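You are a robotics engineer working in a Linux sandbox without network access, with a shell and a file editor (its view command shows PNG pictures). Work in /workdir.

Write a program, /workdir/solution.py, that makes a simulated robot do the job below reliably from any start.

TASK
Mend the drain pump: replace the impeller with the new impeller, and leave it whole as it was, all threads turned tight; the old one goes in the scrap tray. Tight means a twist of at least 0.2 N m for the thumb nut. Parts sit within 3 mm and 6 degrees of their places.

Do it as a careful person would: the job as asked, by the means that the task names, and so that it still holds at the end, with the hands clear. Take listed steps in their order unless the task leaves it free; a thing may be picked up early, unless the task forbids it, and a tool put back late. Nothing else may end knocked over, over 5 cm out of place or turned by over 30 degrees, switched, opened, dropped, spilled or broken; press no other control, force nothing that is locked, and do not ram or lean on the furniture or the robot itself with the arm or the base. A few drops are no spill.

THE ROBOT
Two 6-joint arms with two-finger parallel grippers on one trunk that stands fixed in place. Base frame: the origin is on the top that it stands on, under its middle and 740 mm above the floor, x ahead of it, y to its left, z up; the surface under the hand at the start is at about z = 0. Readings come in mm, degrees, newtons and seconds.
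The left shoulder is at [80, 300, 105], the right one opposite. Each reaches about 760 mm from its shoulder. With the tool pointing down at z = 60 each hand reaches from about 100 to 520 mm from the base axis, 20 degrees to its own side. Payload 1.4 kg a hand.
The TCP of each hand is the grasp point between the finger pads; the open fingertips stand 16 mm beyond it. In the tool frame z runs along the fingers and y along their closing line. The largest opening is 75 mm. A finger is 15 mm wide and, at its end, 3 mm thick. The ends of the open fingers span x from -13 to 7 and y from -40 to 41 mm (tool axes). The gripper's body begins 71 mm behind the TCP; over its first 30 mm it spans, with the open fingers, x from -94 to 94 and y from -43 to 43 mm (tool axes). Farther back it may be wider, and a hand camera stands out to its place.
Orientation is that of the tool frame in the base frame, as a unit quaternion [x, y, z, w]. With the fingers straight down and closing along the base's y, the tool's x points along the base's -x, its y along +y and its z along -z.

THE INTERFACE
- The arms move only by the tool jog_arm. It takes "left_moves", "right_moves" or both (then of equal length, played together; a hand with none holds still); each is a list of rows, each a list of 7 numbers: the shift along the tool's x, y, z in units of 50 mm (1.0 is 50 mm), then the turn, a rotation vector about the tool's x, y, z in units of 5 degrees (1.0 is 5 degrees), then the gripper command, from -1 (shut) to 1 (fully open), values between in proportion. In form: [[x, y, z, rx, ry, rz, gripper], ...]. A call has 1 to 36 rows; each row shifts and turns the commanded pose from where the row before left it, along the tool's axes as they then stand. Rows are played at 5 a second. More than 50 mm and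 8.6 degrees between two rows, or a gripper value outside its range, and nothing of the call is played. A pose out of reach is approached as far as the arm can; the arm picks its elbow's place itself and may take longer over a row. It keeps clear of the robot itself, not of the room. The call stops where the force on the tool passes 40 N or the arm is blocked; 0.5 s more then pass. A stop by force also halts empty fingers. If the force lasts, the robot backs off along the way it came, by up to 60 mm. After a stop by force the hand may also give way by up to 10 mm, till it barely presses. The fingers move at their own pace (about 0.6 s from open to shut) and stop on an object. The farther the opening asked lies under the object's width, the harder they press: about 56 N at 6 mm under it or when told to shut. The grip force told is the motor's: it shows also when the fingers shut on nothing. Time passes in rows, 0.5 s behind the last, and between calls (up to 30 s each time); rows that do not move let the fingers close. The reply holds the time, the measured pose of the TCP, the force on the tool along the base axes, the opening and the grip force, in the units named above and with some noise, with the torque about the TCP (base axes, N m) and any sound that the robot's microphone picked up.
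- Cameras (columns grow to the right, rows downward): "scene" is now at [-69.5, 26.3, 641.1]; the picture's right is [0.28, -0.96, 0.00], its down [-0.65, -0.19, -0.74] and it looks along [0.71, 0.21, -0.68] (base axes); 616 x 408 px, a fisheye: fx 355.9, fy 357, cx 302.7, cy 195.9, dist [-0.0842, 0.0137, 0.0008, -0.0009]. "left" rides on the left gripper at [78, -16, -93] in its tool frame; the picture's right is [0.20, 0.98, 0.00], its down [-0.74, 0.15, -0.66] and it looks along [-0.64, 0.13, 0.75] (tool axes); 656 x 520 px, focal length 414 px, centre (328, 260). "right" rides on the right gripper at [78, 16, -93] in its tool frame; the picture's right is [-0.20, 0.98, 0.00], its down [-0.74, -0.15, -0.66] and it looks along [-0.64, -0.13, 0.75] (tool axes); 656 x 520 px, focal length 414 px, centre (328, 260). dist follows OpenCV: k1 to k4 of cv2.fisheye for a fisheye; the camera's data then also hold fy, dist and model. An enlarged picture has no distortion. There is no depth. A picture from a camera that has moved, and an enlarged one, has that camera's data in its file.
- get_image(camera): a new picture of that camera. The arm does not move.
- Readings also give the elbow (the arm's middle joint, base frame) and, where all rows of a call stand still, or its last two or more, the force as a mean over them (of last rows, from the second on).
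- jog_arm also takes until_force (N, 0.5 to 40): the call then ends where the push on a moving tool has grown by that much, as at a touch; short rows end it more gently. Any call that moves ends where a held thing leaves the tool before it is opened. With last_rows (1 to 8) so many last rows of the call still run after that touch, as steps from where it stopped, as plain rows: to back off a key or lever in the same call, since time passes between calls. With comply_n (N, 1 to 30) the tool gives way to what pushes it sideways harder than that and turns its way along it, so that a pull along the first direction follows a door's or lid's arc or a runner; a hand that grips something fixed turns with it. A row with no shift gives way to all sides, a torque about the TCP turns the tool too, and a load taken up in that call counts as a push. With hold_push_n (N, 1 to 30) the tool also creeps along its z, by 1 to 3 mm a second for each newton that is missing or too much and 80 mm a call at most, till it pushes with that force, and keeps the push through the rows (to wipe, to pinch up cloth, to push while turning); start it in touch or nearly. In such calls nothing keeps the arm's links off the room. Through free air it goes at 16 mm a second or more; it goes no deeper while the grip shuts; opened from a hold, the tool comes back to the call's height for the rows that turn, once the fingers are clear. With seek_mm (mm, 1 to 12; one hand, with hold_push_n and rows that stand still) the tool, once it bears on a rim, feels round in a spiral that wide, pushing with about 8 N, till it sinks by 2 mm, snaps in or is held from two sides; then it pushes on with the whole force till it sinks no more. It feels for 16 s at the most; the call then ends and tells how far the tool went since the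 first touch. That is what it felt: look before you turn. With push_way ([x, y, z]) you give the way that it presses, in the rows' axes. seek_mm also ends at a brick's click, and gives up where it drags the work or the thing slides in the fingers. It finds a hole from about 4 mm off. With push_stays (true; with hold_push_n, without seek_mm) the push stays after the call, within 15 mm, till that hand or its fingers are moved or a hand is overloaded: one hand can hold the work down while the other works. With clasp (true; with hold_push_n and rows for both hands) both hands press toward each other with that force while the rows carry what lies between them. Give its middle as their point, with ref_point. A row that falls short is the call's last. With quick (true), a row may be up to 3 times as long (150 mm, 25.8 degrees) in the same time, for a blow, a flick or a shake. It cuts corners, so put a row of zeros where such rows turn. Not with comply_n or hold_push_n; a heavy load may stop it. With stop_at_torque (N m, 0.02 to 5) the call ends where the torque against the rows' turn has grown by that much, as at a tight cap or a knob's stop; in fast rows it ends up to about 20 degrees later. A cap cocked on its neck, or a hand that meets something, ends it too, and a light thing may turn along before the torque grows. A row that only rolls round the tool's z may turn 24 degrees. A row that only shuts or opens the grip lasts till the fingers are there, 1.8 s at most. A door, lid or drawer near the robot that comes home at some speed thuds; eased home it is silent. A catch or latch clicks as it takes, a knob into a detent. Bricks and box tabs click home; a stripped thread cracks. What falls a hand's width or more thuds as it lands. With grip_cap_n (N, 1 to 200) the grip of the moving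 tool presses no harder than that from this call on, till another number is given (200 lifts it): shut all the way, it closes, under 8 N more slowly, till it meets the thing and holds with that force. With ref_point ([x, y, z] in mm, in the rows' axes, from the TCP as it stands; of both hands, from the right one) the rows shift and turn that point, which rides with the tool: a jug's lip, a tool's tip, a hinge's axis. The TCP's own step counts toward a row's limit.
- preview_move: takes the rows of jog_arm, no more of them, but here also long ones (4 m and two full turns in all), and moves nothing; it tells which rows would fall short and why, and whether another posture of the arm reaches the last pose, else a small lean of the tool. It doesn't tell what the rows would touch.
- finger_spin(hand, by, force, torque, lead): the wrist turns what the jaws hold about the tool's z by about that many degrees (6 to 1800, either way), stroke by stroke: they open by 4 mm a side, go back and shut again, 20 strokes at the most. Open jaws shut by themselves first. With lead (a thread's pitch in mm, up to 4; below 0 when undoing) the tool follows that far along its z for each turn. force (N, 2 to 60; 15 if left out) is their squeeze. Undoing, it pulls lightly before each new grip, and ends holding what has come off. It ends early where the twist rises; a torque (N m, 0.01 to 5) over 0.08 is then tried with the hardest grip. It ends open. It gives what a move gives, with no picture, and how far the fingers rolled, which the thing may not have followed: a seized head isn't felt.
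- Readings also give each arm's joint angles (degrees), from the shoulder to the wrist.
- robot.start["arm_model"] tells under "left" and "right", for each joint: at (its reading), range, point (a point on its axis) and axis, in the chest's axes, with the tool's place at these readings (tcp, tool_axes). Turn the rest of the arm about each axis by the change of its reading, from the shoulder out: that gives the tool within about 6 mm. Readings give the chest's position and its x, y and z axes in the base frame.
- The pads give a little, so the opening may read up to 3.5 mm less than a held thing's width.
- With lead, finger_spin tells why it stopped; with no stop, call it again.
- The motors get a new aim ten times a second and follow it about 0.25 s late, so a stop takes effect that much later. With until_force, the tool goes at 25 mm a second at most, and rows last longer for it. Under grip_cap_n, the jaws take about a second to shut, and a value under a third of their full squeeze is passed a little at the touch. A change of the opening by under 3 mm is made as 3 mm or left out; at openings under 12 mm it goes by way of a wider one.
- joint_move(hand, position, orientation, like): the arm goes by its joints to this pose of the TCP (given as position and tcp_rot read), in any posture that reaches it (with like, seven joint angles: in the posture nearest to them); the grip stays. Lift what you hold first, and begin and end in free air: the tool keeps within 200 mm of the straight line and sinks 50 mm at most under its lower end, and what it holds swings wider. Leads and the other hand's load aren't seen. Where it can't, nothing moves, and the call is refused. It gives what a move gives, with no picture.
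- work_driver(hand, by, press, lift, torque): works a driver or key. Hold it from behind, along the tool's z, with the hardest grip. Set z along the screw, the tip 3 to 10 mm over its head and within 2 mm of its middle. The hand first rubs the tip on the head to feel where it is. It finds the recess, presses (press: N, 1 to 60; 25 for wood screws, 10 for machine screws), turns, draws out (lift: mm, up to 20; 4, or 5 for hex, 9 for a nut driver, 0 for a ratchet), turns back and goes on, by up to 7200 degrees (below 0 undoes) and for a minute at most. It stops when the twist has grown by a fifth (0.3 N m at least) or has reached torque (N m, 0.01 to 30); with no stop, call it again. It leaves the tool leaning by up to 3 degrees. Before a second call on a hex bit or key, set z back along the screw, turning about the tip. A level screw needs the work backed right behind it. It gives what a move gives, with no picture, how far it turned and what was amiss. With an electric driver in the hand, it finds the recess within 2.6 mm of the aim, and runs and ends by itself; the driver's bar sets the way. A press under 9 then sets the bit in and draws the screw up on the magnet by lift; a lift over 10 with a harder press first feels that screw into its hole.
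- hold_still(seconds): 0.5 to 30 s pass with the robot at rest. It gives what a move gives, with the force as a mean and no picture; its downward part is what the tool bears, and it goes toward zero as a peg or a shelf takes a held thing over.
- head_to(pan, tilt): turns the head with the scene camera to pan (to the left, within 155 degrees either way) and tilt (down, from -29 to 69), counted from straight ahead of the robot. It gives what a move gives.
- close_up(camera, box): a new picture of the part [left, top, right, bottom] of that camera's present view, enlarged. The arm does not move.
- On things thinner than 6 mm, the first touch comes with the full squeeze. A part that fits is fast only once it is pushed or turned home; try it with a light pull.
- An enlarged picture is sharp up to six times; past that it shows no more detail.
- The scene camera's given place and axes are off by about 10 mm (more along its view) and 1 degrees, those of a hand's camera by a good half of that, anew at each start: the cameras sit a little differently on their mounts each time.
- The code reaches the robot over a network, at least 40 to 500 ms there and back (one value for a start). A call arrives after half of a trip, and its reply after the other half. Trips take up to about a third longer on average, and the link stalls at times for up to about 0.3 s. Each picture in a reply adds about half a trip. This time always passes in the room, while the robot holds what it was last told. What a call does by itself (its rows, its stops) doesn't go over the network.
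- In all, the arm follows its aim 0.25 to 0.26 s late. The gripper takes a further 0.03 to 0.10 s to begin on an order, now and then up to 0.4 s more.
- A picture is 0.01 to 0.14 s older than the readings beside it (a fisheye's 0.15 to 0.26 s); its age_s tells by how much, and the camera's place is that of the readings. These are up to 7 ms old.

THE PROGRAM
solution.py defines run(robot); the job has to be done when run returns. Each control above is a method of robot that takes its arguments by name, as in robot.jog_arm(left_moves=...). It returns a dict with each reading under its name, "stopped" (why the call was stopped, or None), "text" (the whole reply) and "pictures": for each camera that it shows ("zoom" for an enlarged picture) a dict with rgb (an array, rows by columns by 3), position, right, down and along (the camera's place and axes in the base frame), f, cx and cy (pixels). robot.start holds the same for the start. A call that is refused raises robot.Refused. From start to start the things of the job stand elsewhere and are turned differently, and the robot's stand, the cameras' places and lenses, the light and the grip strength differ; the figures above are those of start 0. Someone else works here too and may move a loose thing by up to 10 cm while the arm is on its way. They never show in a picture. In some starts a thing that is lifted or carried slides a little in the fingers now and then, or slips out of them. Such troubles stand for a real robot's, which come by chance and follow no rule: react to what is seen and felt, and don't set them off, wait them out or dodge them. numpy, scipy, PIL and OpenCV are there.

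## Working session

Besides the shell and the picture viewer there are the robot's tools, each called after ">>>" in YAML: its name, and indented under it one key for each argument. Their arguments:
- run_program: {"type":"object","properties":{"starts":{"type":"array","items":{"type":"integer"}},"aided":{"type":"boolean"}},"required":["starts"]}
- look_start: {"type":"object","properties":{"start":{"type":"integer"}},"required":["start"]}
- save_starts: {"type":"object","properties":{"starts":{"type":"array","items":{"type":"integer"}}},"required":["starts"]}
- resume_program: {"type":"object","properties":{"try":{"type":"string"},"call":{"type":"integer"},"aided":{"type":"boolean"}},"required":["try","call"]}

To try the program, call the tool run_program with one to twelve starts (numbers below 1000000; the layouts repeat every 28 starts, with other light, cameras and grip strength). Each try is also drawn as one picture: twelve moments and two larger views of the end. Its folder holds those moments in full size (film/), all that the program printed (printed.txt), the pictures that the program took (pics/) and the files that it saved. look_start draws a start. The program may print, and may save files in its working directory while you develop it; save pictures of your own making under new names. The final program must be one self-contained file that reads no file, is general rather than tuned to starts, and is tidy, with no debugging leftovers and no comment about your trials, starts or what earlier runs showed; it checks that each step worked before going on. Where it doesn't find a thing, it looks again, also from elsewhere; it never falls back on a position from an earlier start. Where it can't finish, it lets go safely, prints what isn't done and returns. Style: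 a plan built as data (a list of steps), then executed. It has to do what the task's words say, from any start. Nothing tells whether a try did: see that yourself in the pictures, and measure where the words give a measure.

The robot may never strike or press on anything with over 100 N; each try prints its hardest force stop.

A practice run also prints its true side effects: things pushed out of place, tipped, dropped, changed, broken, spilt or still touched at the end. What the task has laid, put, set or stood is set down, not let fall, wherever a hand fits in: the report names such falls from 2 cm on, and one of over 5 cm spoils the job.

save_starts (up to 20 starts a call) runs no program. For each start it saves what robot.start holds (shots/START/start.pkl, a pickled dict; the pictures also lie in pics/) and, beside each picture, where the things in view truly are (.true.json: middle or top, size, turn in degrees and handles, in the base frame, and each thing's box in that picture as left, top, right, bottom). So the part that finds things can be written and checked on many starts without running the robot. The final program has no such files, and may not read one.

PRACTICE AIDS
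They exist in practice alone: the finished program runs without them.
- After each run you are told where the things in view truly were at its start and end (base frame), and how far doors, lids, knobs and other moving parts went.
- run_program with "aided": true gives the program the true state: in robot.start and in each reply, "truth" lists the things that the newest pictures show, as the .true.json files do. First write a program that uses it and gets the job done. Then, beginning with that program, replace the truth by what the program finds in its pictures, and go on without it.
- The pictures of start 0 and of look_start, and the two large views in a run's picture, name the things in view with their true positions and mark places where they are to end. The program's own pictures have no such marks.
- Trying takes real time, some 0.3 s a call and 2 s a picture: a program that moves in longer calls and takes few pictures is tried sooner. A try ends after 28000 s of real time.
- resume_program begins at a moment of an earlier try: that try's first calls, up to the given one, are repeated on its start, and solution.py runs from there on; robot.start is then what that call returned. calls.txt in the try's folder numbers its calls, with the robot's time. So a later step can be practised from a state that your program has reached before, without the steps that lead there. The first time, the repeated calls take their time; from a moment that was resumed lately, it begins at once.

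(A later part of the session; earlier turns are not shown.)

```bash
cd /workdir && cat src/75_skills.py src/80_plan.py; cat dev/dbg.py dev/full.py mk.sh
```

```text
# ------------------------------------------------------------------ the work

TIGHT = .38  # N m; the task's measure, with a margin for what the motors can feel


class Strokes:
    """An arm's turns round a nut, between a first and a last heading; toward the last one undoes it."""

    def __init__(self, nut, arm, tilt, first, last):
        self.nut, self.arm, self.tilt, self.first, self.last = nut, arm, tilt, first, last
        self.most = int(10 * 360 / (last - first))

    def turn(self, to, rise=0, **options):
        """Turn the tool to a heading. Returns False if a torque stopped it."""
        arm, nut, middle = self.arm, self.nut, (self.first + self.last) / 2
        now = middle + wrap(heading(inv(nut.pose) @ arm.pose) - 180 - middle)
        yaws = np.linspace(now, to, int(abs(to - now) / 22) + 2)[1:]
        path = [arm.joints(shift(z=rise) @ nut.pose @ nut.tool(yaw, self.tilt)) for yaw in yaws]
        return arm.follow(path, quick=True, **options)

    def twists(self, start, end):
        """Tighten from one heading to another in small steps, and read the twist after each."""
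        for yaw in np.arange(start - 7.5, end, -7.5):
            self.turn(yaw)
            yield self.arm.moment[2]


class Mechanic(Scout):
    """The steps of the job. Each goes on from whatever state it finds, and raises Trouble if it didn't work."""

    def look_round(self, *things):
        self.search(things, self.head_views(), SURELY_FOUND)
        if self.pump.at is None:
            for arm in self.arms:
                self.rest(arm)
            raise Trouble('the pump is nowhere to be seen')

    def get_bearings(self):
        """Measure each hand's camera and, by the pump, the errors of each arm and of the head."""
        for arm in self.arms:
            arm.resume_command()
            self.rest(arm)
        arms = sorted(self.arms, key=lambda arm: norm(arm_root(arm.side) - self.pump.at[:3, 3]))
        for arm in arms:
            if arm.eye is arm.mount:
                arm.find_eye()
            lookout, before = self.choose_lookout(arm, self.pump.at[:3, 3]), self.pump.at
            if lookout is not None:
                self.rest(self.other(arm))
                self.swing(arm, lookout)
                if arm.eye is arm.mount and not arm.find_eye():
                    raise Trouble(f'the {arm.side} camera does not show its fingers well')
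                if not self.see(arm, arm.look(), self.pump, 110, 25 if arm is arms[0] else 5):
                    raise Trouble('the pump is not where it seemed to be')
            error = self.pump.at @ inv(before)
            self.head_error = error @ self.head_error
            for thing in self.carried(None):
                if thing.at is not None and thing is not self.pump:
                    thing.put(error @ thing.at)

    def come_down(self, arm, thing, tool):
        """Bring open fingers round a thing, sighting it on the way."""
        def at(height):
            return shift(z=height) @ thing.pose @ tool

        self.hover(arm, thing, tool)
        self.sight_again(arm, thing, 60, 12)
        if self.room_at(arm, thing, thing.pose)(tool) < 0:
            raise Trouble(f'the {thing.name} has to be taken another way')
        above, top = thing.box[2, 1] - thing.grasp.tips + 6, self.lift(thing.pose)
        if top > above + 12 or arm.miss(at(top))[1] > 3:
            arm.line(at(min(above, top)))
            self.sight_again(arm, thing, slack=1)
        arm.line(at(0), 8)
        self.sight_again(arm, thing, slack=1)
        if arm.pose[2, 3] > at(7)[2, 3]:
            raise Trouble(f'the fingers do not get round the {thing.name}')
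        arm.nudge(at(0), 1.2)

    def take(self, thing, goal=None, spins=()):
        """Get hold of a thing, if possible so that it can be brought to a goal."""
        self.find(thing)
        if thing.on not in self.arms:
            arm, tool = self.choose_grasp(thing, thing.pose if goal is None else goal, spins)
            self.come_down(arm, thing, tool)
            arm.grip(thing)
            tool = arm.pose
            if not arm.pull(thing.grasp.pull):
                raise Trouble(f'the {thing.name} does not come off')
            self.lift_off(arm, thing, tool)

    def lift_off(self, arm, thing, tool):
        """Lift a thing that was gripped with the tool at this pose, and has come free."""
        place = thing.pose
        thing.put(inv(tool) @ place, arm)
        arm.line(shift(z=self.lift(place)) @ tool, 8)
        self.check_grip(thing, arm.look())

    def carry(self, thing, place):
        """Bring a held thing over a place."""
        self.travel(thing.on, lambda: shift(z=self.lift(place)) @ place @ inv(thing.at))

    def let_go(self, thing, place, on=None):
        arm = thing.on
        arm.relax()
        arm.fingers(thing.grasp.opening)
        thing.put(inv(on.pose) @ place if on else place, on)
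        arm.line(shift(z=self.lift(place)) @ arm.pose, 12)

    def set_down(self, thing, place):
        """Stand a held thing on a place under it."""
        arm = thing.on
        self.measure_grip(thing, arm.look())
        if not arm.holds(thing) or abs(arm.lower(place @ inv(thing.at))) > 12:
            raise Trouble(f'the {thing.name} does not come down as it should')
        self.let_go(thing, standing(thing.pose[:2, 3], heading(thing.pose), place[2, 3]))
        self.sight_again(arm, thing, slack=3)

    def park(self, thing, near):
        place = self.choose_spot(thing, near[:3, 3])
        self.carry(thing, place)
        self.set_down(thing, place)

    def fetch(self, thing, goal, spins):
        """Bring a thing over a goal, by way of the table if no one grasp will do. Returns the goal as it is turned."""
        for _ in range(3):
            self.take(thing, goal, spins)
            room, place = self.choose_spin(thing, goal, spins)
            if room > TOO_NEAR:
                self.carry(thing, place)
                return place
            self.park(thing, goal)
        raise Trouble(f'no hand can bring the {thing.name} to its place')

    def set_aside(self, part):
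        self.find(part)
        if part.on:
            self.take(part)
            self.park(part, self.pump.at)

    def scrap(self, part, tray):
        self.find(tray)
        self.find(part)
        if part.on or (abs(act(inv(tray.at), part.at[:3, 3])[:2]) > tray.box[:2, 1]).any():
            self.fetch(part, tray.at @ shift(z=TRAY_FLOOR), ALL_ROUND)
            self.sight_again(part.on, tray, 60, 12)
            self.set_down(part, standing(tray.at[:2, 3], heading(part.pose), TRAY_FLOOR))

    def line_up(self, part, place):
        """Bring a held part to a place on the pump, the last bit straight down."""
        arm = part.on
        for height in 14, 5:
            if height == 5 or part.pose[2, 3] > place[2, 3] + height + 4:
                arm.line(shift(z=height) @ place @ inv(part.at), 8)
                self.gauge(arm)
        for _ in range(4):
            over = arm.raised(place @ inv(part.at), 5)
            if lean(part.pose) > 2.5:
                arm.line(over)
            elif arm.miss(over)[1] < .7:
                break
            arm.nudge(over, .45)
            self.gauge(arm)
        arm.line(arm.raised(arm.pose, place[2, 3] - part.pose[2, 3] - 3))

    def slip_on(self, part, seat):
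        """Lower a held part over the studs or the shaft."""
        arm, meets, stays = part.on, part.seat.meets, part.seat.stays
        if not self.gauge(arm, 40):
            raise Trouble('the pump is not seen')
        error = np.zeros(3)
        for aside in (0, 0), (0, 0), (0, 0), (1.3, 0), (-1.3, 0), (0, 1.3), (0, -1.3):
            place = shift(*error) @ seat @ shift(*aside)
            if part.pose[2, 3] > seat[2, 3] + meets - 10:
                self.line_up(part, place @ shift(z=meets))
            arm.lower(place @ shift(z=stays) @ inv(part.at), beyond=8)
            self.gauge(arm)
            rise = part.pose[2, 3] - seat[2, 3]
            if rise - error[2] < stays + NEARLY_HOME:
                return
            if abs(rise - meets) < 5:
                # It stands on the rim, whose height is known: so far is the camera's distance off.
                ray = (part.pose - arm.pose @ arm.eye)[:3, 3]
                error = ray * (rise - meets) / ray[2] * [.7, .7, 1]
        raise Trouble(f'the {part.name} does not go on')

    def press_home(self, part):
        arm, tool = part.on, part.on.pose
        for force in range(10, 53, 6):
            if 'snap' not in arm.heard:
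                arm.press(tool, force)
        if 'snap' not in arm.heard:
            raise Trouble(f'the {part.name} does not snap home')

    def fit(self, part):
        """Put a part on the pump; a nut is left loose on its stud."""
        self.find(part)
        if not part.in_place:
            seat = self.fetch(part, self.pump.at @ part.seat.pose, range(0, 360, part.period))
            arm, arm.heard = part.on, ''
            self.slip_on(part, seat)
            if part.seat.pressed:
                self.press_home(part)
            self.let_go(part, seat @ shift(z=0 if part.seat.pressed else part.seat.stays), self.pump)
            self.sight_again(arm, part)
            if not part.in_place:
                raise Trouble(f'the {part.name} sits too high')

    def reach_nut(self, nut):
        """Bring open fingers round a nut on its stud."""
        arm, tilt, first, last, entry = self.choose_strokes(nut)
        self.come_down(arm, nut, nut.tool(entry, tilt))
        return Strokes(nut, arm, tilt, first, last)

    def regrip(self, strokes, yaw):
        """Open, turn back to a heading and measure the nut."""
        strokes.arm.opening = strokes.nut.grasp.opening
        strokes.turn(yaw, wait=3)
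        self.sight_again(strokes.arm, strokes.nut)
        strokes.arm.nudge(strokes.nut.pose @ strokes.nut.tool(yaw, strokes.tilt), 2)
        strokes.arm.grip(strokes.nut)

    def leave_nut(self, strokes):
        strokes.nut.put(strokes.nut.seat.pose, self.pump)
        self.withdraw(strokes.arm)

    def unscrew(self, nut):
        self.find(nut)
        if nut.on is self.pump:
            strokes = self.reach_nut(nut)
            arm = strokes.arm
            for _ in range(strokes.most):
                self.regrip(strokes, strokes.first)
                strokes.turn(strokes.last, 1)
                tool = arm.pose
                if nut.rise > nut.seat.stays - 2.2 and arm.holds(nut) and arm.pull(9):
                    return self.lift_off(arm, nut, tool)
            raise Trouble(f'the {nut.name} does not come off')

    def run_down(self, nut):
        self.fit(nut)
        strokes = self.reach_nut(nut)
        for _ in range(strokes.most):
            self.regrip(strokes, strokes.last)
            if not strokes.turn(strokes.first, -2, stop_at_torque=.35) and nut.rise < HOME:
                return self.leave_nut(strokes)
        raise Trouble(f'the {nut.name} does not run down its stud')

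    def tighten(self, nut):
        strokes = self.reach_nut(nut)
        strokes.turn(strokes.last)
        idle = np.median(list(strokes.twists(strokes.last, strokes.last - 40)))
        for _ in range(4):
            self.regrip(strokes, strokes.last)
            felt = []
            for twist_felt in strokes.twists(strokes.last, strokes.first):
                felt.append(twist_felt - idle)
                if len(felt) > 2 and np.mean(felt[-3:]) > TIGHT and nut.rise < HOME:
                    return self.leave_nut(strokes)
        raise Trouble(f'the {nut.name} does not get tight')

    def withdraw(self, arm):
        """Let go of anything that isn't carried, and rise clear of the work."""
        def rise():
            return self.lift(load[0].pose if load else arm.pose @ shift(z=22)) if self.pump.at is not None else 0

        load = self.carried(arm)
        if not load and arm.opening < arm.width - 2:
            arm.relax()
            arm.fingers(min(arm.width + 17, OPEN))
        if rise() > 3:
            arm.line(shift(z=rise()) @ arm.pose, 10)
            if rise() > 10:
                raise Trouble(f'the {arm.side} hand is caught')

    def recover(self):
        """After trouble: give up what was dropped or is stuck, get the hands clear, set down what sits badly."""
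        for arm in self.arms:
            for thing in self.carried(arm):
                if not arm.holds(thing) or self.lift(thing.pose) > 8 and not arm.pull(40):
                    thing.lose()
            self.withdraw(arm)
            for thing in self.carried(arm):
                if not self.measure_grip(thing, arm.look()):
                    self.park(thing, thing.pose)

    def clear_hands(self):
        for arm in self.arms:
            for thing in self.carried(arm):
                self.park(thing, thing.pose)
        for arm in self.arms:
            self.rest(arm)


# ------------------------------------------------------------------ the plan

PLAN = [
    (Mechanic.look_round, 'pump', 'scrap tray', 'leaflet', 'new impeller'),
    (Mechanic.get_bearings,),
    (Mechanic.find, 'scrap tray'),
    (Mechanic.find, 'new impeller'),
    (Mechanic.unscrew, 'first thumb nut'),
    (Mechanic.set_aside, 'first thumb nut'),
    (Mechanic.unscrew, 'second thumb nut'),
    (Mechanic.set_aside, 'second thumb nut'),
    (Mechanic.set_aside, 'lint chamber'),
    (Mechanic.set_aside, 'volute'),
    (Mechanic.scrap, 'old impeller', 'scrap tray'),
    (Mechanic.fit, 'new impeller'),
    (Mechanic.fit, 'volute'),
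    (Mechanic.fit, 'lint chamber'),
    (Mechanic.run_down, 'first thumb nut'),
    (Mechanic.run_down, 'second thumb nut'),
    (Mechanic.tighten, 'second thumb nut'),
    (Mechanic.tighten, 'first thumb nut'),
    (Mechanic.clear_hands,)]
TRIES = 8


def in_words(step):
    action, *names = step
    return f"{action.__name__.replace('_', ' ')} {', '.join(names)}".strip()


def attempt(mechanic, step):
    """Do a step, with fresh tries after trouble. Tells whether it worked."""
    action, *names = step
    for setbacks in range(TRIES):
        mechanic.setbacks = setbacks
        try:
            if setbacks:
                mechanic.recover()
            action(mechanic, *(mechanic.things[name] for name in names))
            return True
        except (Trouble, mechanic.robot.Refused) as trouble:
            print(f'{in_words(step)}: {trouble}')
    return False


def run(robot):
    mechanic = Mechanic(robot)
    for done, step in enumerate(PLAN):
        if not attempt(mechanic, step):
            attempt(mechanic, (Mechanic.recover,))
            attempt(mechanic, PLAN[-1])
            print('Not done:', '; '.join(map(in_words, PLAN[done:-1])))
            return
    print('The pump has its new impeller and is closed tight; the old one is in the scrap tray.')
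# development only: logging, overlays
import pickle, sys, time, os
np.set_printoptions(precision=2,suppress=True,linewidth=200)
LOGF=open('log.txt','a') if os.path.basename(os.getcwd()).count('_start') else sys.stdout
def log(*a): print(*a,file=LOGF,flush=True)
def overlay(pic,edges_at,fit,scale=1):
    im=cv2.resize((255*(pic.rgb/255.)**.8).astype('uint8'),None,fx=scale,fy=scale,interpolation=cv2.INTER_CUBIC)
    e=edges_at(fit.pose)
    if len(e.points):
        g,w=pic.match(e,2); ok=(norm(g-e.pixels,1)<1)&(w>0)
        for p,o in zip(e.pixels,ok): cv2.circle(im,tuple(int(x) for x in ((p+.5)*scale-.5)*16),12,(0,255,0) if o else (255,0,255),-1,cv2.LINE_AA,4)
    return im
class Rec:
    n=0; truth=None
    def __init__(s,robot):
        s.r=robot; s.start=robot.start; s.Refused=robot.Refused; s.calls=[]; s.last=robot.start; s.truth=robot.start.get('truth')
    def __getattr__(s,name):
        def f(**k):
            try: r=getattr(s.r,name)(**k)
            except s.Refused as e:
                log('REFUSED',name,e); raise
            Rec.n+=1
            e={a:b for a,b in r.items() if a!='pictures'}
            if r.get('truth'): s.truth=r['truth']
            with open('calls.pkl','ab') as F: pickle.dump((Rec.n,name,k,e),F)
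            h=k.get('hand') or ('left' if 'left_moves' in k else 'right' if 'right_moves' in k else None)
            opts={a:b for a,b in k.items() if not a.endswith('moves') and a not in('hand','position','orientation')}
            if h and h+'_position' in r:
                extra=[l for l in r['text'].split('\n') if not l.startswith(('t:','left_','right_','chest','head pan')) and 'joints allow' not in l]
                log(f"#{Rec.n} t{r['t']} {name[:6]} {h[0]} n{len(k.get(h+'_moves',[]))}",r[h+'_position'],'F',r[h+'_force'],r[h+'_moment'],'w',r[h+'_width'],r[h+'_grip_force'],opts or '',*extra)
                s.last=r
            else: log(f'#{Rec.n}',name,opts)
            for p in r.get('pictures',{}).values(): p['n']=Rec.n
            return r
        return f
_init=Picture.__init__
def _i(s,d,*a): _init(s,d,*a); s.n=d.get('n',0); s.k=0; s.data=d
Picture.__init__=_i
_fit=Picture.fit
def _f(s,edges_at,expected,cov,*a,**k):
    t=time.time(); f=_fit(s,edges_at,expected,cov,*a,**k); s.k+=1
    log(f'   fit {s.n}.{s.k} {sys._getframe(1).f_code.co_name} score {f.score:.2f} n {f.count} moved',untwist(inv(expected)@f.pose),'sd',np.sqrt(np.diag(f.cov)),f'{time.time()-t:.1f}s')
    if LOGF is not sys.stdout: cv2.imwrite(f'fit{s.n:04d}_{s.k}.jpg',overlay(s,edges_at,f)[...,::-1],[1,92])
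    return f
Picture.fit=_f
def true(robot,name): return [t for t in robot.truth if t['name']==name]
def tell(robot,*names):
    log('   TRUTH',[(t['name'],t['centre'],t['yaw'],t['tilt']) for t in robot.truth if 'centre' in t and any(n in t['name'] for n in names)])
def keep(name,**k): pickle.dump(k,open(name+'.pkl','wb'))
def keep_view(name,arm,pic,**k): keep(name,data=pic.data,camera=pic.camera,hidden=pic.hidden,eye=arm.eye,pose=arm.pose,width=arm.width,**k)
def save_arm(name,*arms,**k): keep(name,arms=[{a:b for a,b in x.__dict__.items() if a!='robot'} for x in arms],n=Rec.n,**k); log('SAVED',name,'at call',Rec.n)
def load_arm(path,robot):
    d=pickle.load(open(path,'rb')); out=[]
    for a in d['arms']: x=Arm.__new__(Arm); x.__dict__.update(a); x.robot=robot; out.append(x)
    Rec.n=d['n']; return out,d
def pumpshape(n):
    parts=[BASE,moved(VOLUTE,shift(z=65)),moved(CHAMBER,shift(z=95)),moved(NUT,shift(STUD,0,125)),moved(NUT,shift(-STUD,0,125))]
    return sum(parts[:n],[])

# development harness
_attempt,_run=attempt,run
def state(m): return dict(arms=[{a:b for a,b in x.__dict__.items() if a!='robot'} for x in m.arms],things={n:dict(at=t.at,on=None if t.on is None else getattr(t.on,'side',None) or t.on.name,last_seen=t.last_seen,not_at=t.not_at) for n,t in m.things.items()},head_error=m.head_error,table_end=m.table_end,n=Rec.n)
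def restore(robot,path):
    d=pickle.load(open(path,'rb')); m=Mechanic.__new__(Mechanic); m.robot=robot; m.things=the_things(); m.pump=m.things['pump']; m.head_error=d['head_error']; m.table_end=d['table_end']; m.arms=[]; m.setbacks=0; m.chance=np.random.default_rng(0); m.head_error=m.head_error if m.head_error.ndim==2 else shift(*m.head_error)
    for a in d['arms']: x=Arm.__new__(Arm); x.play=np.zeros(6); x.dead_ends=[]; x.__dict__.update(a); x.robot=robot; m.arms.append(x)
    for n,t in d['things'].items():
        m.things[n].__dict__.update(t); m.things[n].on={None:None,'left':m.arms[0],'right':m.arms[1],**m.things}[t['on']]
    Rec.n=d['n']; return m
_print=print
def print(*a,**k):
    _print(*a,**k)
    if not k: _print('!!',*a,file=LOGF,flush=True)
def attempt(m,step):
    i=PLAN.index(step) if step in PLAN else 99; keep(f'step{i}',**state(m)); log(f'==== STEP {i} {in_words(step)} at call {Rec.n} t{m.robot.last["t"]} wall {time.time()-T0:.0f}')
    ok=_attempt(m,step)
    log('   BELIEF',[(n[:9],t.pose[:3,3].round(1).tolist(),round(heading(t.pose))) for n,t in m.things.items() if t.at is not None]); log('   offsets',[a.offsets for a in m.arms])
    if m.robot.truth: tell(m.robot,'')
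    return ok
def traced(cls,*names):
    for name in names:
        def wrapit(f,name):
            def g(s,*a,**k):
                log('  >',name,*[getattr(x,'name',None) or getattr(x,'side','') for x in a]); r=f(s,*a,**k)
                if name in('gauge','check_grip') :
                    for t in s.things.values():
                        if t.on in s.arms and t.seat is not None and name=='gauge': log('    miss',untwist(inv(s.pump.at@t.seat.pose)@t.pose))
                elif name=='check_seat': log('  < seat',r,round(a[2].rise,2),[(t['centre'],t['yaw']) for t in s.robot.truth or [] if t['name'][-3:]==a[2].name[-3:] and t['centre'][2]>50])
                elif isinstance(r,(float,bool,tuple)): log('  <',name,[getattr(x,'side',x) if not isinstance(x,np.ndarray) else (x[:3,3].round(0),round(heading(x))) for x in r] if isinstance(r,tuple) else r)
                return r
            g.__name__=name; return g
        setattr(cls,name,wrapit(getattr(cls,name),name))
traced(Mechanic,'come_down','lift_off','carry','let_go','set_down','line_up','slip_on','press_home','withdraw','recover','gauge','check_seat','choose_grasp','choose_spin','choose_strokes','search_view')
_follow=Arm.follow
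def _fo(s,path,*a,**k):
    q0=s.q.copy(); r=_follow(s,path,*a,**k)
    with open('follow.pkl','ab') as F: pickle.dump(dict(n=Rec.n,side=s.side,q0=q0,path=path,q=s.q,cmd=inverse(s.side,s.command),opening=s.opening,width=s.width,opts=k,who=sys._getframe(1).f_code.co_name),F)
    return r
Arm.follow=_fo
_sight=Arm.sight
def _si(s,picture,shape,place,*a,**k):
    o=s.offsets.copy(); fit,p=_sight(s,picture,shape,place,*a,**k)
    with open('sight.pkl','ab') as F: pickle.dump(dict(n=Rec.n,side=s.side,q=s.q,before=o,offsets=s.offsets,fit=tuple(fit),place=p,eye=s.eye,solids=len(shape),width=s.width,opening=s.opening),F)
    return fit,p
Arm.sight=_si
T0=time.time()
RESUME=None; UNTIL=99
def run(robot):
    r=Rec(robot)
    if RESUME is None and UNTIL==99: return _run(r)
    m=restore(r,RESUME) if RESUME else Mechanic(r); k=int(RESUME.split('step')[-1][:-4]) if RESUME else 0
    for step in PLAN[k:UNTIL]:
        if not attempt(m,step): print('GAVE UP'); return
    keep(f'step{UNTIL}',**state(m)); log('END at call',Rec.n)
#!/bin/bash
# mk.sh [python line] : src + logging harness (+ a line such as 'UNTIL=6' or 'RESUME="/workdir/runs/../step4.pkl"')
cd /workdir; cat src/*.py dev/dbg.py dev/full.py > solution.py; for l in "$@"; do echo "$l" >> solution.py; done
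python -c "import ast;ast.parse(open('solution.py').read())"
```

```bash
cd /workdir && grep -E "^====|^!!|stopped|heard|REFUSED" runs/033_start40/log.txt | cut -c1-200; cat dev/mates.py; python dev/mates.py runs/033_start40 | cut -c1-220
```

```text
==== STEP 0 look round pump, scrap tray, leaflet, new impeller at call 0 t0.0 wall 0
==== STEP 1 get bearings at call 6 t0.0 wall 53
==== STEP 2 find scrap tray at call 17 t40.5 wall 94
==== STEP 3 find new impeller at call 17 t40.5 wall 94
==== STEP 4 unscrew first thumb nut at call 17 t40.5 wall 94
==== STEP 5 set aside first thumb nut at call 81 t192.9 wall 380
==== STEP 6 unscrew second thumb nut at call 98 t216.4 wall 416
==== STEP 7 set aside second thumb nut at call 174 t378.1 wall 693
==== STEP 8 set aside lint chamber at call 192 t399.5 wall 723
==== STEP 9 set aside volute at call 222 t449.7 wall 814
==== STEP 10 scrap old impeller, scrap tray at call 254 t488.2 wall 870
#267 t503.7 jog_ar l n1 [248.4, 40.5, 121.2] F [-0.6, 0.6, -1.7] [-0.07, -0.08, -0.01] w 14.0 48.6  heard: pop
==== STEP 11 fit new impeller at call 287 t527.0 wall 933
#334 t599.3 jog_ar l n3 [244.2, 51.6, 96.3] F [2.3, 0.0, 20.7] [-0.07, 0.35, 0.05] w 14.0 50.2  heard: snap
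==== STEP 12 fit volute at call 338 t603.9 wall 1086
==== STEP 13 fit lint chamber at call 449 t734.1 wall 1361
==== STEP 14 run down first thumb nut at call 503 t847.3 wall 1652
!! run down first thumb nut: the first thumb nut does not go on
!! run down first thumb nut: the first thumb nut does not go on
!! run down first thumb nut: the first thumb nut does not go on
!! run down first thumb nut: the first thumb nut does not go on
!! run down first thumb nut: no hand can turn the first thumb nut
!! run down first thumb nut: no hand can turn the first thumb nut
!! run down first thumb nut: no hand can turn the first thumb nut
!! run down first thumb nut: no hand can turn the first thumb nut
==== STEP 99 recover at call 1465 t2132.6 wall 4155
==== STEP 18 clear hands at call 1465 t2132.6 wall 4155
!! Not done: run down first thumb nut; run down second thumb nut; tighten second thumb nut; tighten first thumb nut
import sys,re
for d in sys.argv[1:]:
    print('##',d); on=False; line=''
    for l in open(d+'/log.txt'):
        if '> slip_on' in l: on=True; line=l.split()[2][:6]+': '
        elif on and '> line_up' in l: line+=' L'
        elif on and 'miss' in l:
            v=[float(x) for x in re.findall(r'-?\d+\.\d*',l)]; line+=f' ({v[0]:.1f},{v[1]:.1f},{v[2]:.0f}|{max(abs(v[3]),abs(v[4])):.0f})' if abs(v[5])<5 else f' ({v[0]:.1f},{v[1]:.1f},{v[2]:.0f})'
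        elif on and ('> let_go' in l or '!!' in l): print(line,l[:60].strip() if '!!' in l else ''); on=False
## runs/033_start40
new:  (-1.1,-2.5,87) L (-0.1,-1.9,25) (0.4,-2.9,19) (1.3,-1.8,20) (0.2,-0.6,20) (0.1,-0.2,20) (0.2,0.1,1) 
volute:  (-0.1,-5.9,84|1) L (2.8,-3.6,77|0) (-0.1,-2.9,77|1) (-0.8,-2.7,78|1) (-0.5,-2.3,78|1) (-0.3,-2.2,77|1) (2.2,-2.2,73|1) L (0.7,-3.3,74|2) (0.0,-2.1,75|2) (-0.8,-2.2,76|2) (-0.0,-1.8,77|2) (-0.7,-1.9,78|2) (2.2,-1
lint:  (2.9,-3.4,53|0) L (3.8,-3.3,47|0) (-0.8,-2.4,48|1) (-0.7,-2.2,47|1) (-0.6,-2.2,48|1) (-0.7,-2.0,48|1) (0.0,-0.6,1|0) 
first:  (1.6,-2.5,24) L (3.2,-1.6,17) (0.1,-3.5,17) (-0.7,-2.9,17) (-0.1,-2.7,17) (-0.2,-2.6,17) (0.2,-2.5,13) L (0.2,-2.3,15) (0.1,-2.4,18) (-0.0,-1.8,18) (-0.0,-2.0,17) (0.0,-0.9,17) (1.2,-0.7,12) L (-0.5,-2.5,15) (-0.
first:  (4.2,-4.4,24) L (2.2,-3.2,18) (1.0,-2.0,16) (0.1,-4.2,19) (2.1,-2.1,17) (-0.1,-2.0,18) (0.5,-1.2,13) L (0.4,-2.6,16) (0.3,-2.8,19) (-1.1,-2.7,17) (-1.2,-3.0,18) (-0.4,-2.3,17) (0.3,-1.5,13) L (-0.0,-2.5,17) (0.7,
first:  (1.7,-2.9,25) L (2.0,-1.7,19) (-0.7,-2.5,19) (-0.5,-3.4,18) (-1.6,-3.0,18) (-1.0,-2.5,18) (0.1,-2.4,13) L (0.1,-3.7,17) (0.3,-3.5,16) (0.5,-3.3,19) (0.3,-3.0,19) (0.4,-2.7,19) (2.0,-1.3,13) L (0.7,-2.4,17) (0.2,-
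first:  (0.8,-4.7,25) L (2.3,-2.5,18) (-1.4,-4.5,19) (-1.4,-3.2,18) (-0.5,-2.8,18) (-1.4,-3.3,19) (-0.7,-3.6,13) L (-0.5,-3.5,16) (0.2,-2.8,18) (0.5,-2.4,18) (0.1,-2.2,18) (-0.1,-2.4,18) (0.8,-1.7,13) L (1.1,-1.8,18) (-0
first:  (3.7,-3.4,26) L (3.1,-3.3,20) (0.3,-2.8,18) (-0.0,-3.4,19) (1.1,-1.9,20) (0.2,-2.8,18) (0.9,-2.3,12) L (1.4,-3.5,17) (-2.2,-3.0,17) (-0.3,-2.3,17) (-1.2,-3.9,16) (-0.3,-2.6,18) (1.3,-2.2,12) L (0.8,-2.5,15) (-1.5
```

```bash
cd /workdir && awk '/==== STEP 14/,/==== STEP 15/' runs/033_start40/log.txt | grep -n "" | sed -n 1,140p | cut -c1-220
```

```text
1:==== STEP 14 run down first thumb nut at call 503 t847.3 wall 1652
2:  > choose_grasp first thumb nut  
3:  < choose_grasp ['left', (array([ 6., -3., 23.]), -30)]
4:  > come_down left first thumb nut 
5:#504 t853.1 jog_ar l n10 [125.3, 3.4, 78.6] F [-0.5, 0.0, 2.0] [-0.06, -0.09, -0.05] w 42.0 0.0 
6:#505 get_image {'camera': 'left'}
7:   fit 505.1 sight score 0.96 n 100 moved [ 2.56 -2.53  1.58  0.1   0.42  0.01] sd [0.73 0.32 1.02 0.58 0.58 4.09] 0.1s
8:#506 t854.7 jog_ar l n3 [125.4, 6.2, 42.6] F [0.1, 0.2, 3.8] [0.1, 0.03, 0.05] w 42.0 0.1 
9:#507 get_image {'camera': 'left'}
10:   fit 507.1 sight score 0.94 n 123 moved [ 0.33  0.78  0.58  0.13  0.14 -0.1 ] sd [0.72 0.31 0.68 0.5  0.43 0.97] 0.1s
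11:#508 t856.3 jog_ar l n3 [125.2, 7.6, 25.9] F [-1.0, -0.2, 1.9] [0.09, -0.05, 0.04] w 42.0 0.0 
12:#509 get_image {'camera': 'left'}
13:   fit 509.1 sight score 0.95 n 132 moved [-0.05 -0.07  0.05  0.03  0.16 -0.02] sd [0.65 0.28 0.51 0.49 0.42 0.99] 0.1s
14:#510 t857.5 jog_ar l n1 [123.7, 10.0, 25.8] F [-1.4, 5.3, -1.7] [-0.09, 0.0, -0.05] w 42.0 0.0 
15:#511 t858.4 jog_ar l n1 [124.5, 8.5, 25.9] F [-0.7, 4.5, -1.0] [-0.04, 0.0, -0.01] w 42.0 0.1 
16:#512 t859.2 jog_ar l n1 [124.9, 9.1, 26.1] F [-1.0, 4.0, -0.5] [-0.07, 0.02, -0.02] w 42.0 0.1 
17:#513 t860.1 jog_ar l n1 [125.8, 9.0, 26.0] F [-1.6, 3.9, -1.4] [-0.05, 0.02, -0.02] w 42.0 0.0 
18:#514 t861.2 jog_ar l n1 [125.9, 9.0, 25.8] F [-1.6, 2.5, -1.0] [-0.02, 0.02, -0.02] w 24.5 47.5 
19:#515 t862.1 jog_ar l n1 [123.9, 8.6, 33.1] F [-0.1, -0.9, -3.6] [-0.1, 0.02, 0.0] w 24.5 47.5 
20:  > lift_off left first thumb nut 
21:#516 t864.0 jog_ar l n6 [121.9, 7.9, 79.6] F [0.5, 1.2, -3.6] [-0.07, -0.02, -0.04] w 24.5 47.2 
22:#517 get_image {'camera': 'left'}
23:   fit 517.1 measure score 0.95 n 89 moved [-0.25  0.73 -0.06  0.11  0.09 -0.  ] sd [0.94 0.43 0.74 0.86 0.73 1.  ] 0.1s
24:  > choose_spin first thumb nut  
25:  < choose_spin [np.float64(18.57519929893249), (array([246., 100., 125.]), 161)]
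26:  > carry first thumb nut 
27:#518 t867.2 jog_ar l n10 [204.2, 40.1, 191.7] F [-0.3, -2.2, 1.8] [-0.06, 0.04, 0.03] w 24.5 47.2 
28:  > gauge left 
29:#519 get_image {'camera': 'left'}
30:   fit 519.1 sight score 0.73 n 392 moved [-2.19  3.49 -3.01  0.27  0.56  0.21] sd [0.28 0.3  0.39 0.15 0.11 0.18] 0.7s
31:   fit 519.2 sight score 0.73 n 391 moved [-2.19  3.49 -3.02  0.26  0.56  0.2 ] sd [0.29 0.3  0.39 0.15 0.11 0.18] 2.8s
32:   fit 519.3 measure score 1.00 n 86 moved [-0.91  0.53 -1.01 -0.19 -0.39  0.  ] sd [1.02 0.44 0.8  0.86 0.75 1.  ] 0.0s
33:    miss [  55.44  -42.03   42.79    6.59   -3.54 -119.63]
34:#520 t872.2 jog_ar l n4 [243.5, 91.2, 173.2] F [-2.4, 2.4, -2.3] [-0.13, -0.01, -0.02] w 24.5 47.7 
35:  > slip_on first thumb nut 
36:  > gauge left 
37:#521 get_image {'camera': 'left'}
38:   fit 521.1 sight score 0.68 n 401 moved [ 0.9  -0.88  0.06  0.   -0.01 -0.03] sd [0.34 0.24 0.44 0.11 0.1  0.16] 1.0s
39:   fit 521.2 sight score 0.69 n 401 moved [ 0.91 -0.88  0.05  0.   -0.01 -0.03] sd [0.34 0.24 0.44 0.11 0.1  0.15] 6.9s
40:   fit 521.3 measure score 0.99 n 85 moved [-0.36  0.05 -0.34 -0.11 -0.08  0.  ] sd [0.95 0.44 0.76 0.84 0.77 1.  ] 0.2s
41:    miss [   1.55   -2.46   24.21   -0.87    0.29 -109.84]
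42:  > line_up first thumb nut 
43:#522 t876.8 jog_ar l n1 [243.3, 89.8, 166.2] F [2.8, -2.7, 1.7] [0.07, 0.06, 0.04] w 24.5 47.1 
44:  > gauge left
45:#523 get_image {'camera': 'left'}
46:   fit 523.1 sight score 0.72 n 392 moved [-0.48 -1.19 -0.01 -0.14  0.04  0.03] sd [0.31 0.21 0.38 0.09 0.09 0.14] 0.5s
47:   fit 523.2 sight score 0.72 n 392 moved [-0.47 -1.19 -0.02 -0.14  0.04  0.03] sd [0.31 0.21 0.38 0.09 0.09 0.14] 2.9s
48:   fit 523.3 measure score 0.99 n 87 moved [-0.17  0.04 -0.13 -0.07  0.04  0.  ] sd [0.97 0.43 0.76 0.83 0.73 1.  ] 0.0s
49:    miss [   3.2    -1.62   17.04   -0.59    0.03 -110.15]
50:#524 t881.2 jog_ar l n1 [240.8, 92.4, 166.2] F [-0.3, 0.1, -2.0] [-0.09, 0.01, 0.01] w 24.5 47.5 
51:#525 t882.1 jog_ar l n1 [241.1, 92.2, 166.3] F [-0.8, 0.8, -2.7] [0.0, 0.03, 0.02] w 24.5 47.2 
52:#526 t883.0 jog_ar l n1 [242.2, 91.3, 166.3] F [-0.5, 0.4, 0.2] [0.0, 0.09, 0.04] w 24.5 47.7 
53:#527 t883.8 jog_ar l n1 [241.9, 93.4, 166.3] F [-0.1, 0.0, -0.7] [-0.09, 0.03, 0.0] w 24.5 47.3 
54:  > gauge left
55:#528 get_image {'camera': 'left'}
56:   fit 528.1 sight score 0.69 n 381 moved [-0.52  0.42  0.13  0.06  0.06  0.06] sd [0.3  0.23 0.4  0.1  0.09 0.15] 0.6s
57:   fit 528.2 sight score 0.70 n 381 moved [-0.53  0.42  0.13  0.06  0.06  0.06] sd [0.3  0.23 0.4  0.1  0.09 0.15] 6.4s
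58:   fit 528.3 measure score 1.00 n 82 moved [-0.09 -0.02 -0.02 -0.06  0.14  0.  ] sd [1.01 0.44 0.79 0.83 0.74 1.  ] 0.2s
59:    miss [   0.13   -3.46   17.02   -1.38    0.28 -110.31]
60:#529 t888.3 jog_ar l n1 [241.3, 92.6, 166.4] F [-1.1, 2.7, -3.7] [-0.06, 0.02, -0.06] w 24.5 47.5 
61:#530 t889.1 jog_ar l n1 [241.7, 92.9, 166.6] F [-1.5, 3.3, -4.8] [-0.11, -0.03, 0.03] w 24.5 47.1 
62:#531 t890.0 jog_ar l n1 [242.3, 91.5, 166.5] F [0.7, -0.1, -0.5] [-0.01, 0.06, -0.05] w 24.5 47.9 
63:#532 t890.9 jog_ar l n1 [241.6, 93.6, 166.6] F [0.5, 0.4, -2.3] [-0.06, 0.02, -0.06] w 24.5 47.4 
64:  > gauge left
65:#533 get_image {'camera': 'left'}
66:   fit 533.1 sight score 0.69 n 381 moved [-0.35  0.13 -0.16  0.02  0.07  0.05] sd [0.32 0.23 0.41 0.1  0.09 0.15] 0.5s
67:   fit 533.2 sight score 0.69 n 381 moved [-0.35  0.13 -0.17  0.02  0.07  0.05] sd [0.32 0.23 0.41 0.1  0.09 0.15] 2.6s
68:   fit 533.3 measure score 1.00 n 88 moved [-0.07  0.03 -0.08 -0.06  0.03 -0.  ] sd [0.94 0.42 0.74 0.82 0.73 1.  ] 0.0s
69:    miss [  -0.7    -2.86   17.34   -1.44    0.69 -109.96]
70:#534 t895.3 jog_ar l n1 [241.3, 92.5, 166.7] F [-2.5, 4.2, -5.1] [-0.02, 0.02, -0.11] w 24.5 47.4 
71:#535 t896.1 jog_ar l n1 [241.3, 92.5, 166.8] F [-1.0, 1.6, -1.6] [-0.01, 0.06, -0.03] w 24.5 46.8 
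72:#536 t897.0 jog_ar l n1 [241.7, 92.8, 166.8] F [-1.4, 1.9, -2.3] [0.02, 0.04, 0.01] w 24.5 47.8 
73:#537 t897.9 jog_ar l n1 [242.3, 93.5, 166.8] F [-0.4, -0.1, 0.5] [-0.03, 0.04, 0.03] w 24.5 47.1 
74:  > gauge left
75:#538 get_image {'camera': 'left'}
76:   fit 538.1 sight score 0.72 n 387 moved [-0.2  -0.24 -0.   -0.05  0.03  0.05] sd [0.31 0.23 0.41 0.1  0.09 0.15] 0.6s
77:   fit 538.2 sight score 0.72 n 387 moved [-0.2  -0.24  0.   -0.05  0.03  0.05] sd [0.31 0.23 0.41 0.1  0.09 0.15] 3.5s
78:   fit 538.3 measure score 0.99 n 88 moved [-0.05  0.01 -0.04 -0.02  0.01  0.  ] sd [0.94 0.42 0.75 0.82 0.73 1.  ] 0.0s
79:    miss [  -0.09   -2.71   17.45   -1.27    0.68 -109.93]
80:#539 t902.5 jog_ar l n1 [241.7, 92.8, 166.8] F [-1.5, 1.7, -1.6] [-0.04, 0.04, -0.06] w 24.5 47.7 
81:#540 t903.3 jog_ar l n1 [241.9, 93.2, 166.9] F [3.6, -4.6, 2.4] [0.07, 0.08, 0.05] w 24.5 47.5 
82:#541 t904.2 jog_ar l n1 [242.2, 93.3, 166.8] F [-1.1, 1.1, -1.5] [0.0, 0.06, -0.02] w 24.5 47.6 
83:#542 t905.1 jog_ar l n1 [242.4, 93.6, 167.0] F [-0.4, -2.1, 1.1] [-0.02, 0.05, 0.0] w 24.5 47.3 
84:  > gauge left
85:#543 get_image {'camera': 'left'}
86:   fit 543.1 sight score 0.72 n 387 moved [ 0.33  0.06  0.26 -0.   -0.05  0.03] sd [0.29 0.23 0.4  0.1  0.09 0.14] 1.8s
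87:   fit 543.2 sight score 0.72 n 387 moved [ 0.33  0.06  0.26  0.   -0.06  0.03] sd [0.3  0.23 0.4  0.1  0.09 0.14] 3.4s
88:   fit 543.3 measure score 0.98 n 87 moved [ 0.02 -0.01  0.02 -0.02  0.09 -0.  ] sd [0.96 0.43 0.76 0.84 0.75 1.  ] 0.0s
89:    miss [  -0.21   -2.58   17.47   -1.19    0.77 -109.76]
90:#544 t909.8 jog_ar l n1 [241.3, 92.1, 161.8] F [-2.2, 3.8, -0.9] [-0.12, -0.01, -0.02] w 24.5 47.6 
91:#545 t910.7 jog_ar l n1 [241.7, 93.2, 162.3] F [2.7, -3.2, 4.3] [0.17, -0.02, 0.08] w 24.5 48.0 
92:#546 t911.6 jog_ar l n1 [241.9, 93.5, 161.8] F [0.8, -2.9, 10.0] [0.2, 0.0, 0.05] w 24.5 47.5 
93:#547 t912.5 jog_ar l n1 [241.7, 93.6, 161.3] F [-3.2, 2.0, 7.6] [0.16, -0.03, 0.03] w 24.5 47.7 
94:  > gauge left
95:#548 get_image {'camera': 'left'}
96:   fit 548.1 sight score 0.73 n 381 moved [-0.03 -0.67 -0.84 -0.16  0.08  0.01] sd [0.31 0.23 0.39 0.1  0.1  0.15] 1.0s
97:   fit 548.2 sight score 0.73 n 381 moved [-0.03 -0.67 -0.84 -0.16  0.07  0.02] sd [0.31 0.23 0.39 0.1  0.1  0.15] 4.8s
98:   fit 548.3 measure score 0.95 n 88 moved [-0.03 -0.01  0.15  0.11  0.25 -0.  ] sd [0.98 0.45 0.79 0.85 0.76 1.  ] 0.0s
99:    miss [   0.18   -2.5    12.58    1.47    0.53 -110.04]
100:  > line_up first thumb nut 
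101:#549 t917.1 jog_ar l n1 [242.4, 93.0, 164.3] F [-3.8, 3.9, -5.1] [-0.03, -0.08, 0.03] w 24.5 47.8 
102:  > gauge left
103:#550 get_image {'camera': 'left'}
104:   fit 550.1 sight score 0.74 n 375 moved [ 0.34  0.13  0.92  0.08 -0.11  0.01] sd [0.29 0.22 0.38 0.1  0.09 0.15] 1.2s
105:   fit 550.2 sight score 0.74 n 375 moved [ 0.35  0.13  0.91  0.08 -0.11  0.01] sd [0.29 0.22 0.38 0.1  0.09 0.15] 5.4s
106:   fit 550.3 measure score 0.97 n 85 moved [ 0.05 -0.01  0.05  0.03  0.13 -0.  ] sd [1.   0.44 0.79 0.83 0.76 1.  ] 0.0s
107:    miss [   0.23   -2.34   14.96   -0.93    0.23 -110.07]
108:#551 t921.8 jog_ar l n1 [242.3, 92.1, 165.1] F [1.3, -1.1, -0.4] [0.02, 0.02, -0.03] w 24.5 47.7 
109:#552 t922.7 jog_ar l n1 [242.7, 91.5, 166.4] F [2.3, -1.7, 0.7] [0.03, 0.08, -0.02] w 24.5 47.7 
110:#553 t923.5 jog_ar l n1 [241.4, 93.0, 167.2] F [1.5, -0.5, -0.7] [-0.09, 0.02, -0.01] w 24.5 47.3 
111:#554 t924.4 jog_ar l n1 [242.4, 93.2, 167.0] F [-0.6, 0.1, -0.8] [0.03, 0.05, 0.04] w 24.5 47.7 
112:  > gauge left
113:#555 get_image {'camera': 'left'}
114:   fit 555.1 sight score 0.71 n 385 moved [-0.59  0.27  0.    0.06  0.1  -0.11] sd [0.3  0.23 0.4  0.1  0.09 0.15] 1.9s
115:   fit 555.2 sight score 0.72 n 385 moved [-0.59  0.28  0.    0.06  0.1  -0.11] sd [0.3  0.23 0.4  0.1  0.09 0.15] 8.3s
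116:   fit 555.3 measure score 0.97 n 87 moved [ 0.06 -0.02  0.03 -0.01  0.12 -0.  ] sd [0.95 0.43 0.76 0.83 0.76 1.  ] 0.1s
117:    miss [   0.05   -2.43   17.56   -0.37    0.45 -109.79]
118:#556 t929.0 jog_ar l n1 [241.9, 92.7, 166.9] F [-0.6, 1.4, -1.1] [0.0, 0.06, -0.02] w 24.5 47.4 
119:#557 t929.9 jog_ar l n1 [242.0, 92.7, 166.9] F [-1.3, 2.5, -1.2] [0.0, 0.09, -0.01] w 24.5 48.1 
120:#558 t930.7 jog_ar l n1 [242.3, 92.9, 167.0] F [-0.4, 0.1, 0.1] [-0.02, 0.15, 0.05] w 24.5 47.4 
121:#559 t931.6 jog_ar l n1 [242.5, 92.8, 166.9] F [-2.9, 4.1, -3.5] [-0.01, 0.11, -0.01] w 24.5 47.8 
122:  > gauge left
123:#560 get_image {'camera': 'left'}
124:   fit 560.1 sight score 0.73 n 382 moved [ 0.15  0.46 -0.21  0.01  0.02  0.09] sd [0.29 0.23 0.4  0.1  0.09 0.14] 0.7s
125:   fit 560.2 sight score 0.73 n 381 moved [ 0.15  0.46 -0.22  0.01  0.02  0.08] sd [0.29 0.23 0.4  0.1  0.09 0.14] 2.9s
126:   fit 560.3 measure score 0.99 n 88 moved [-0.13  0.01 -0.08 -0.04  0.03 -0.  ] sd [0.95 0.43 0.76 0.83 0.75 1.  ] 0.0s
127:    miss [  -0.01   -1.83   17.6    -0.31    0.77 -109.95]
128:#561 t936.0 jog_ar l n1 [242.2, 92.5, 167.1] F [0.1, 1.1, -0.3] [-0.04, 0.0, -0.02] w 24.5 47.5 
129:#562 t936.9 jog_ar l n1 [242.1, 92.8, 166.7] F [-2.1, 2.8, -2.1] [-0.05, -0.01, -0.03] w 24.5 47.8 
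130:#563 t937.7 jog_ar l n1 [242.5, 93.0, 166.8] F [-2.9, 2.2, -2.7] [-0.03, 0.0, 0.03] w 24.5 47.6 
131:#564 t938.6 jog_ar l n1 [242.9, 93.5, 166.5] F [-1.2, 2.5, -2.4] [0.0, 0.01, 0.01] w 24.5 47.4 
132:  > gauge left
133:#565 get_image {'camera': 'left'}
134:   fit 565.1 sight score 0.72 n 383 moved [ 0.01 -0.51 -0.15 -0.07  0.03 -0.03] sd [0.29 0.23 0.38 0.09 0.09 0.14] 0.5s
135:   fit 565.2 sight score 0.73 n 383 moved [ 0.02 -0.5  -0.15 -0.07  0.03 -0.03] sd [0.29 0.23 0.38 0.09 0.09 0.14] 5.5s
136:   fit 565.3 measure score 0.97 n 88 moved [-0.04  0.02 -0.03  0.01  0.07 -0.  ] sd [0.95 0.43 0.77 0.83 0.75 1.  ] 0.2s
137:    miss [  -0.04   -2.     17.3    -0.28    0.7  -109.74]
138:#566 t943.1 jog_ar l n1 [242.0, 92.6, 166.8] F [-0.5, 0.7, -0.9] [-0.01, 0.01, -0.02] w 24.5 47.2 
139:#567 t944.0 jog_ar l n1 [242.0, 92.6, 166.8] F [-1.0, 1.0, -2.3] [-0.03, 0.01, -0.06] w 24.5 47.2 
140:#568 t944.9 jog_ar l n1 [242.4, 92.9, 166.8] F [-1.7, 2.6, -2.2] [-0.02, 0.06, 0.01] w 24.5 47.3 
```

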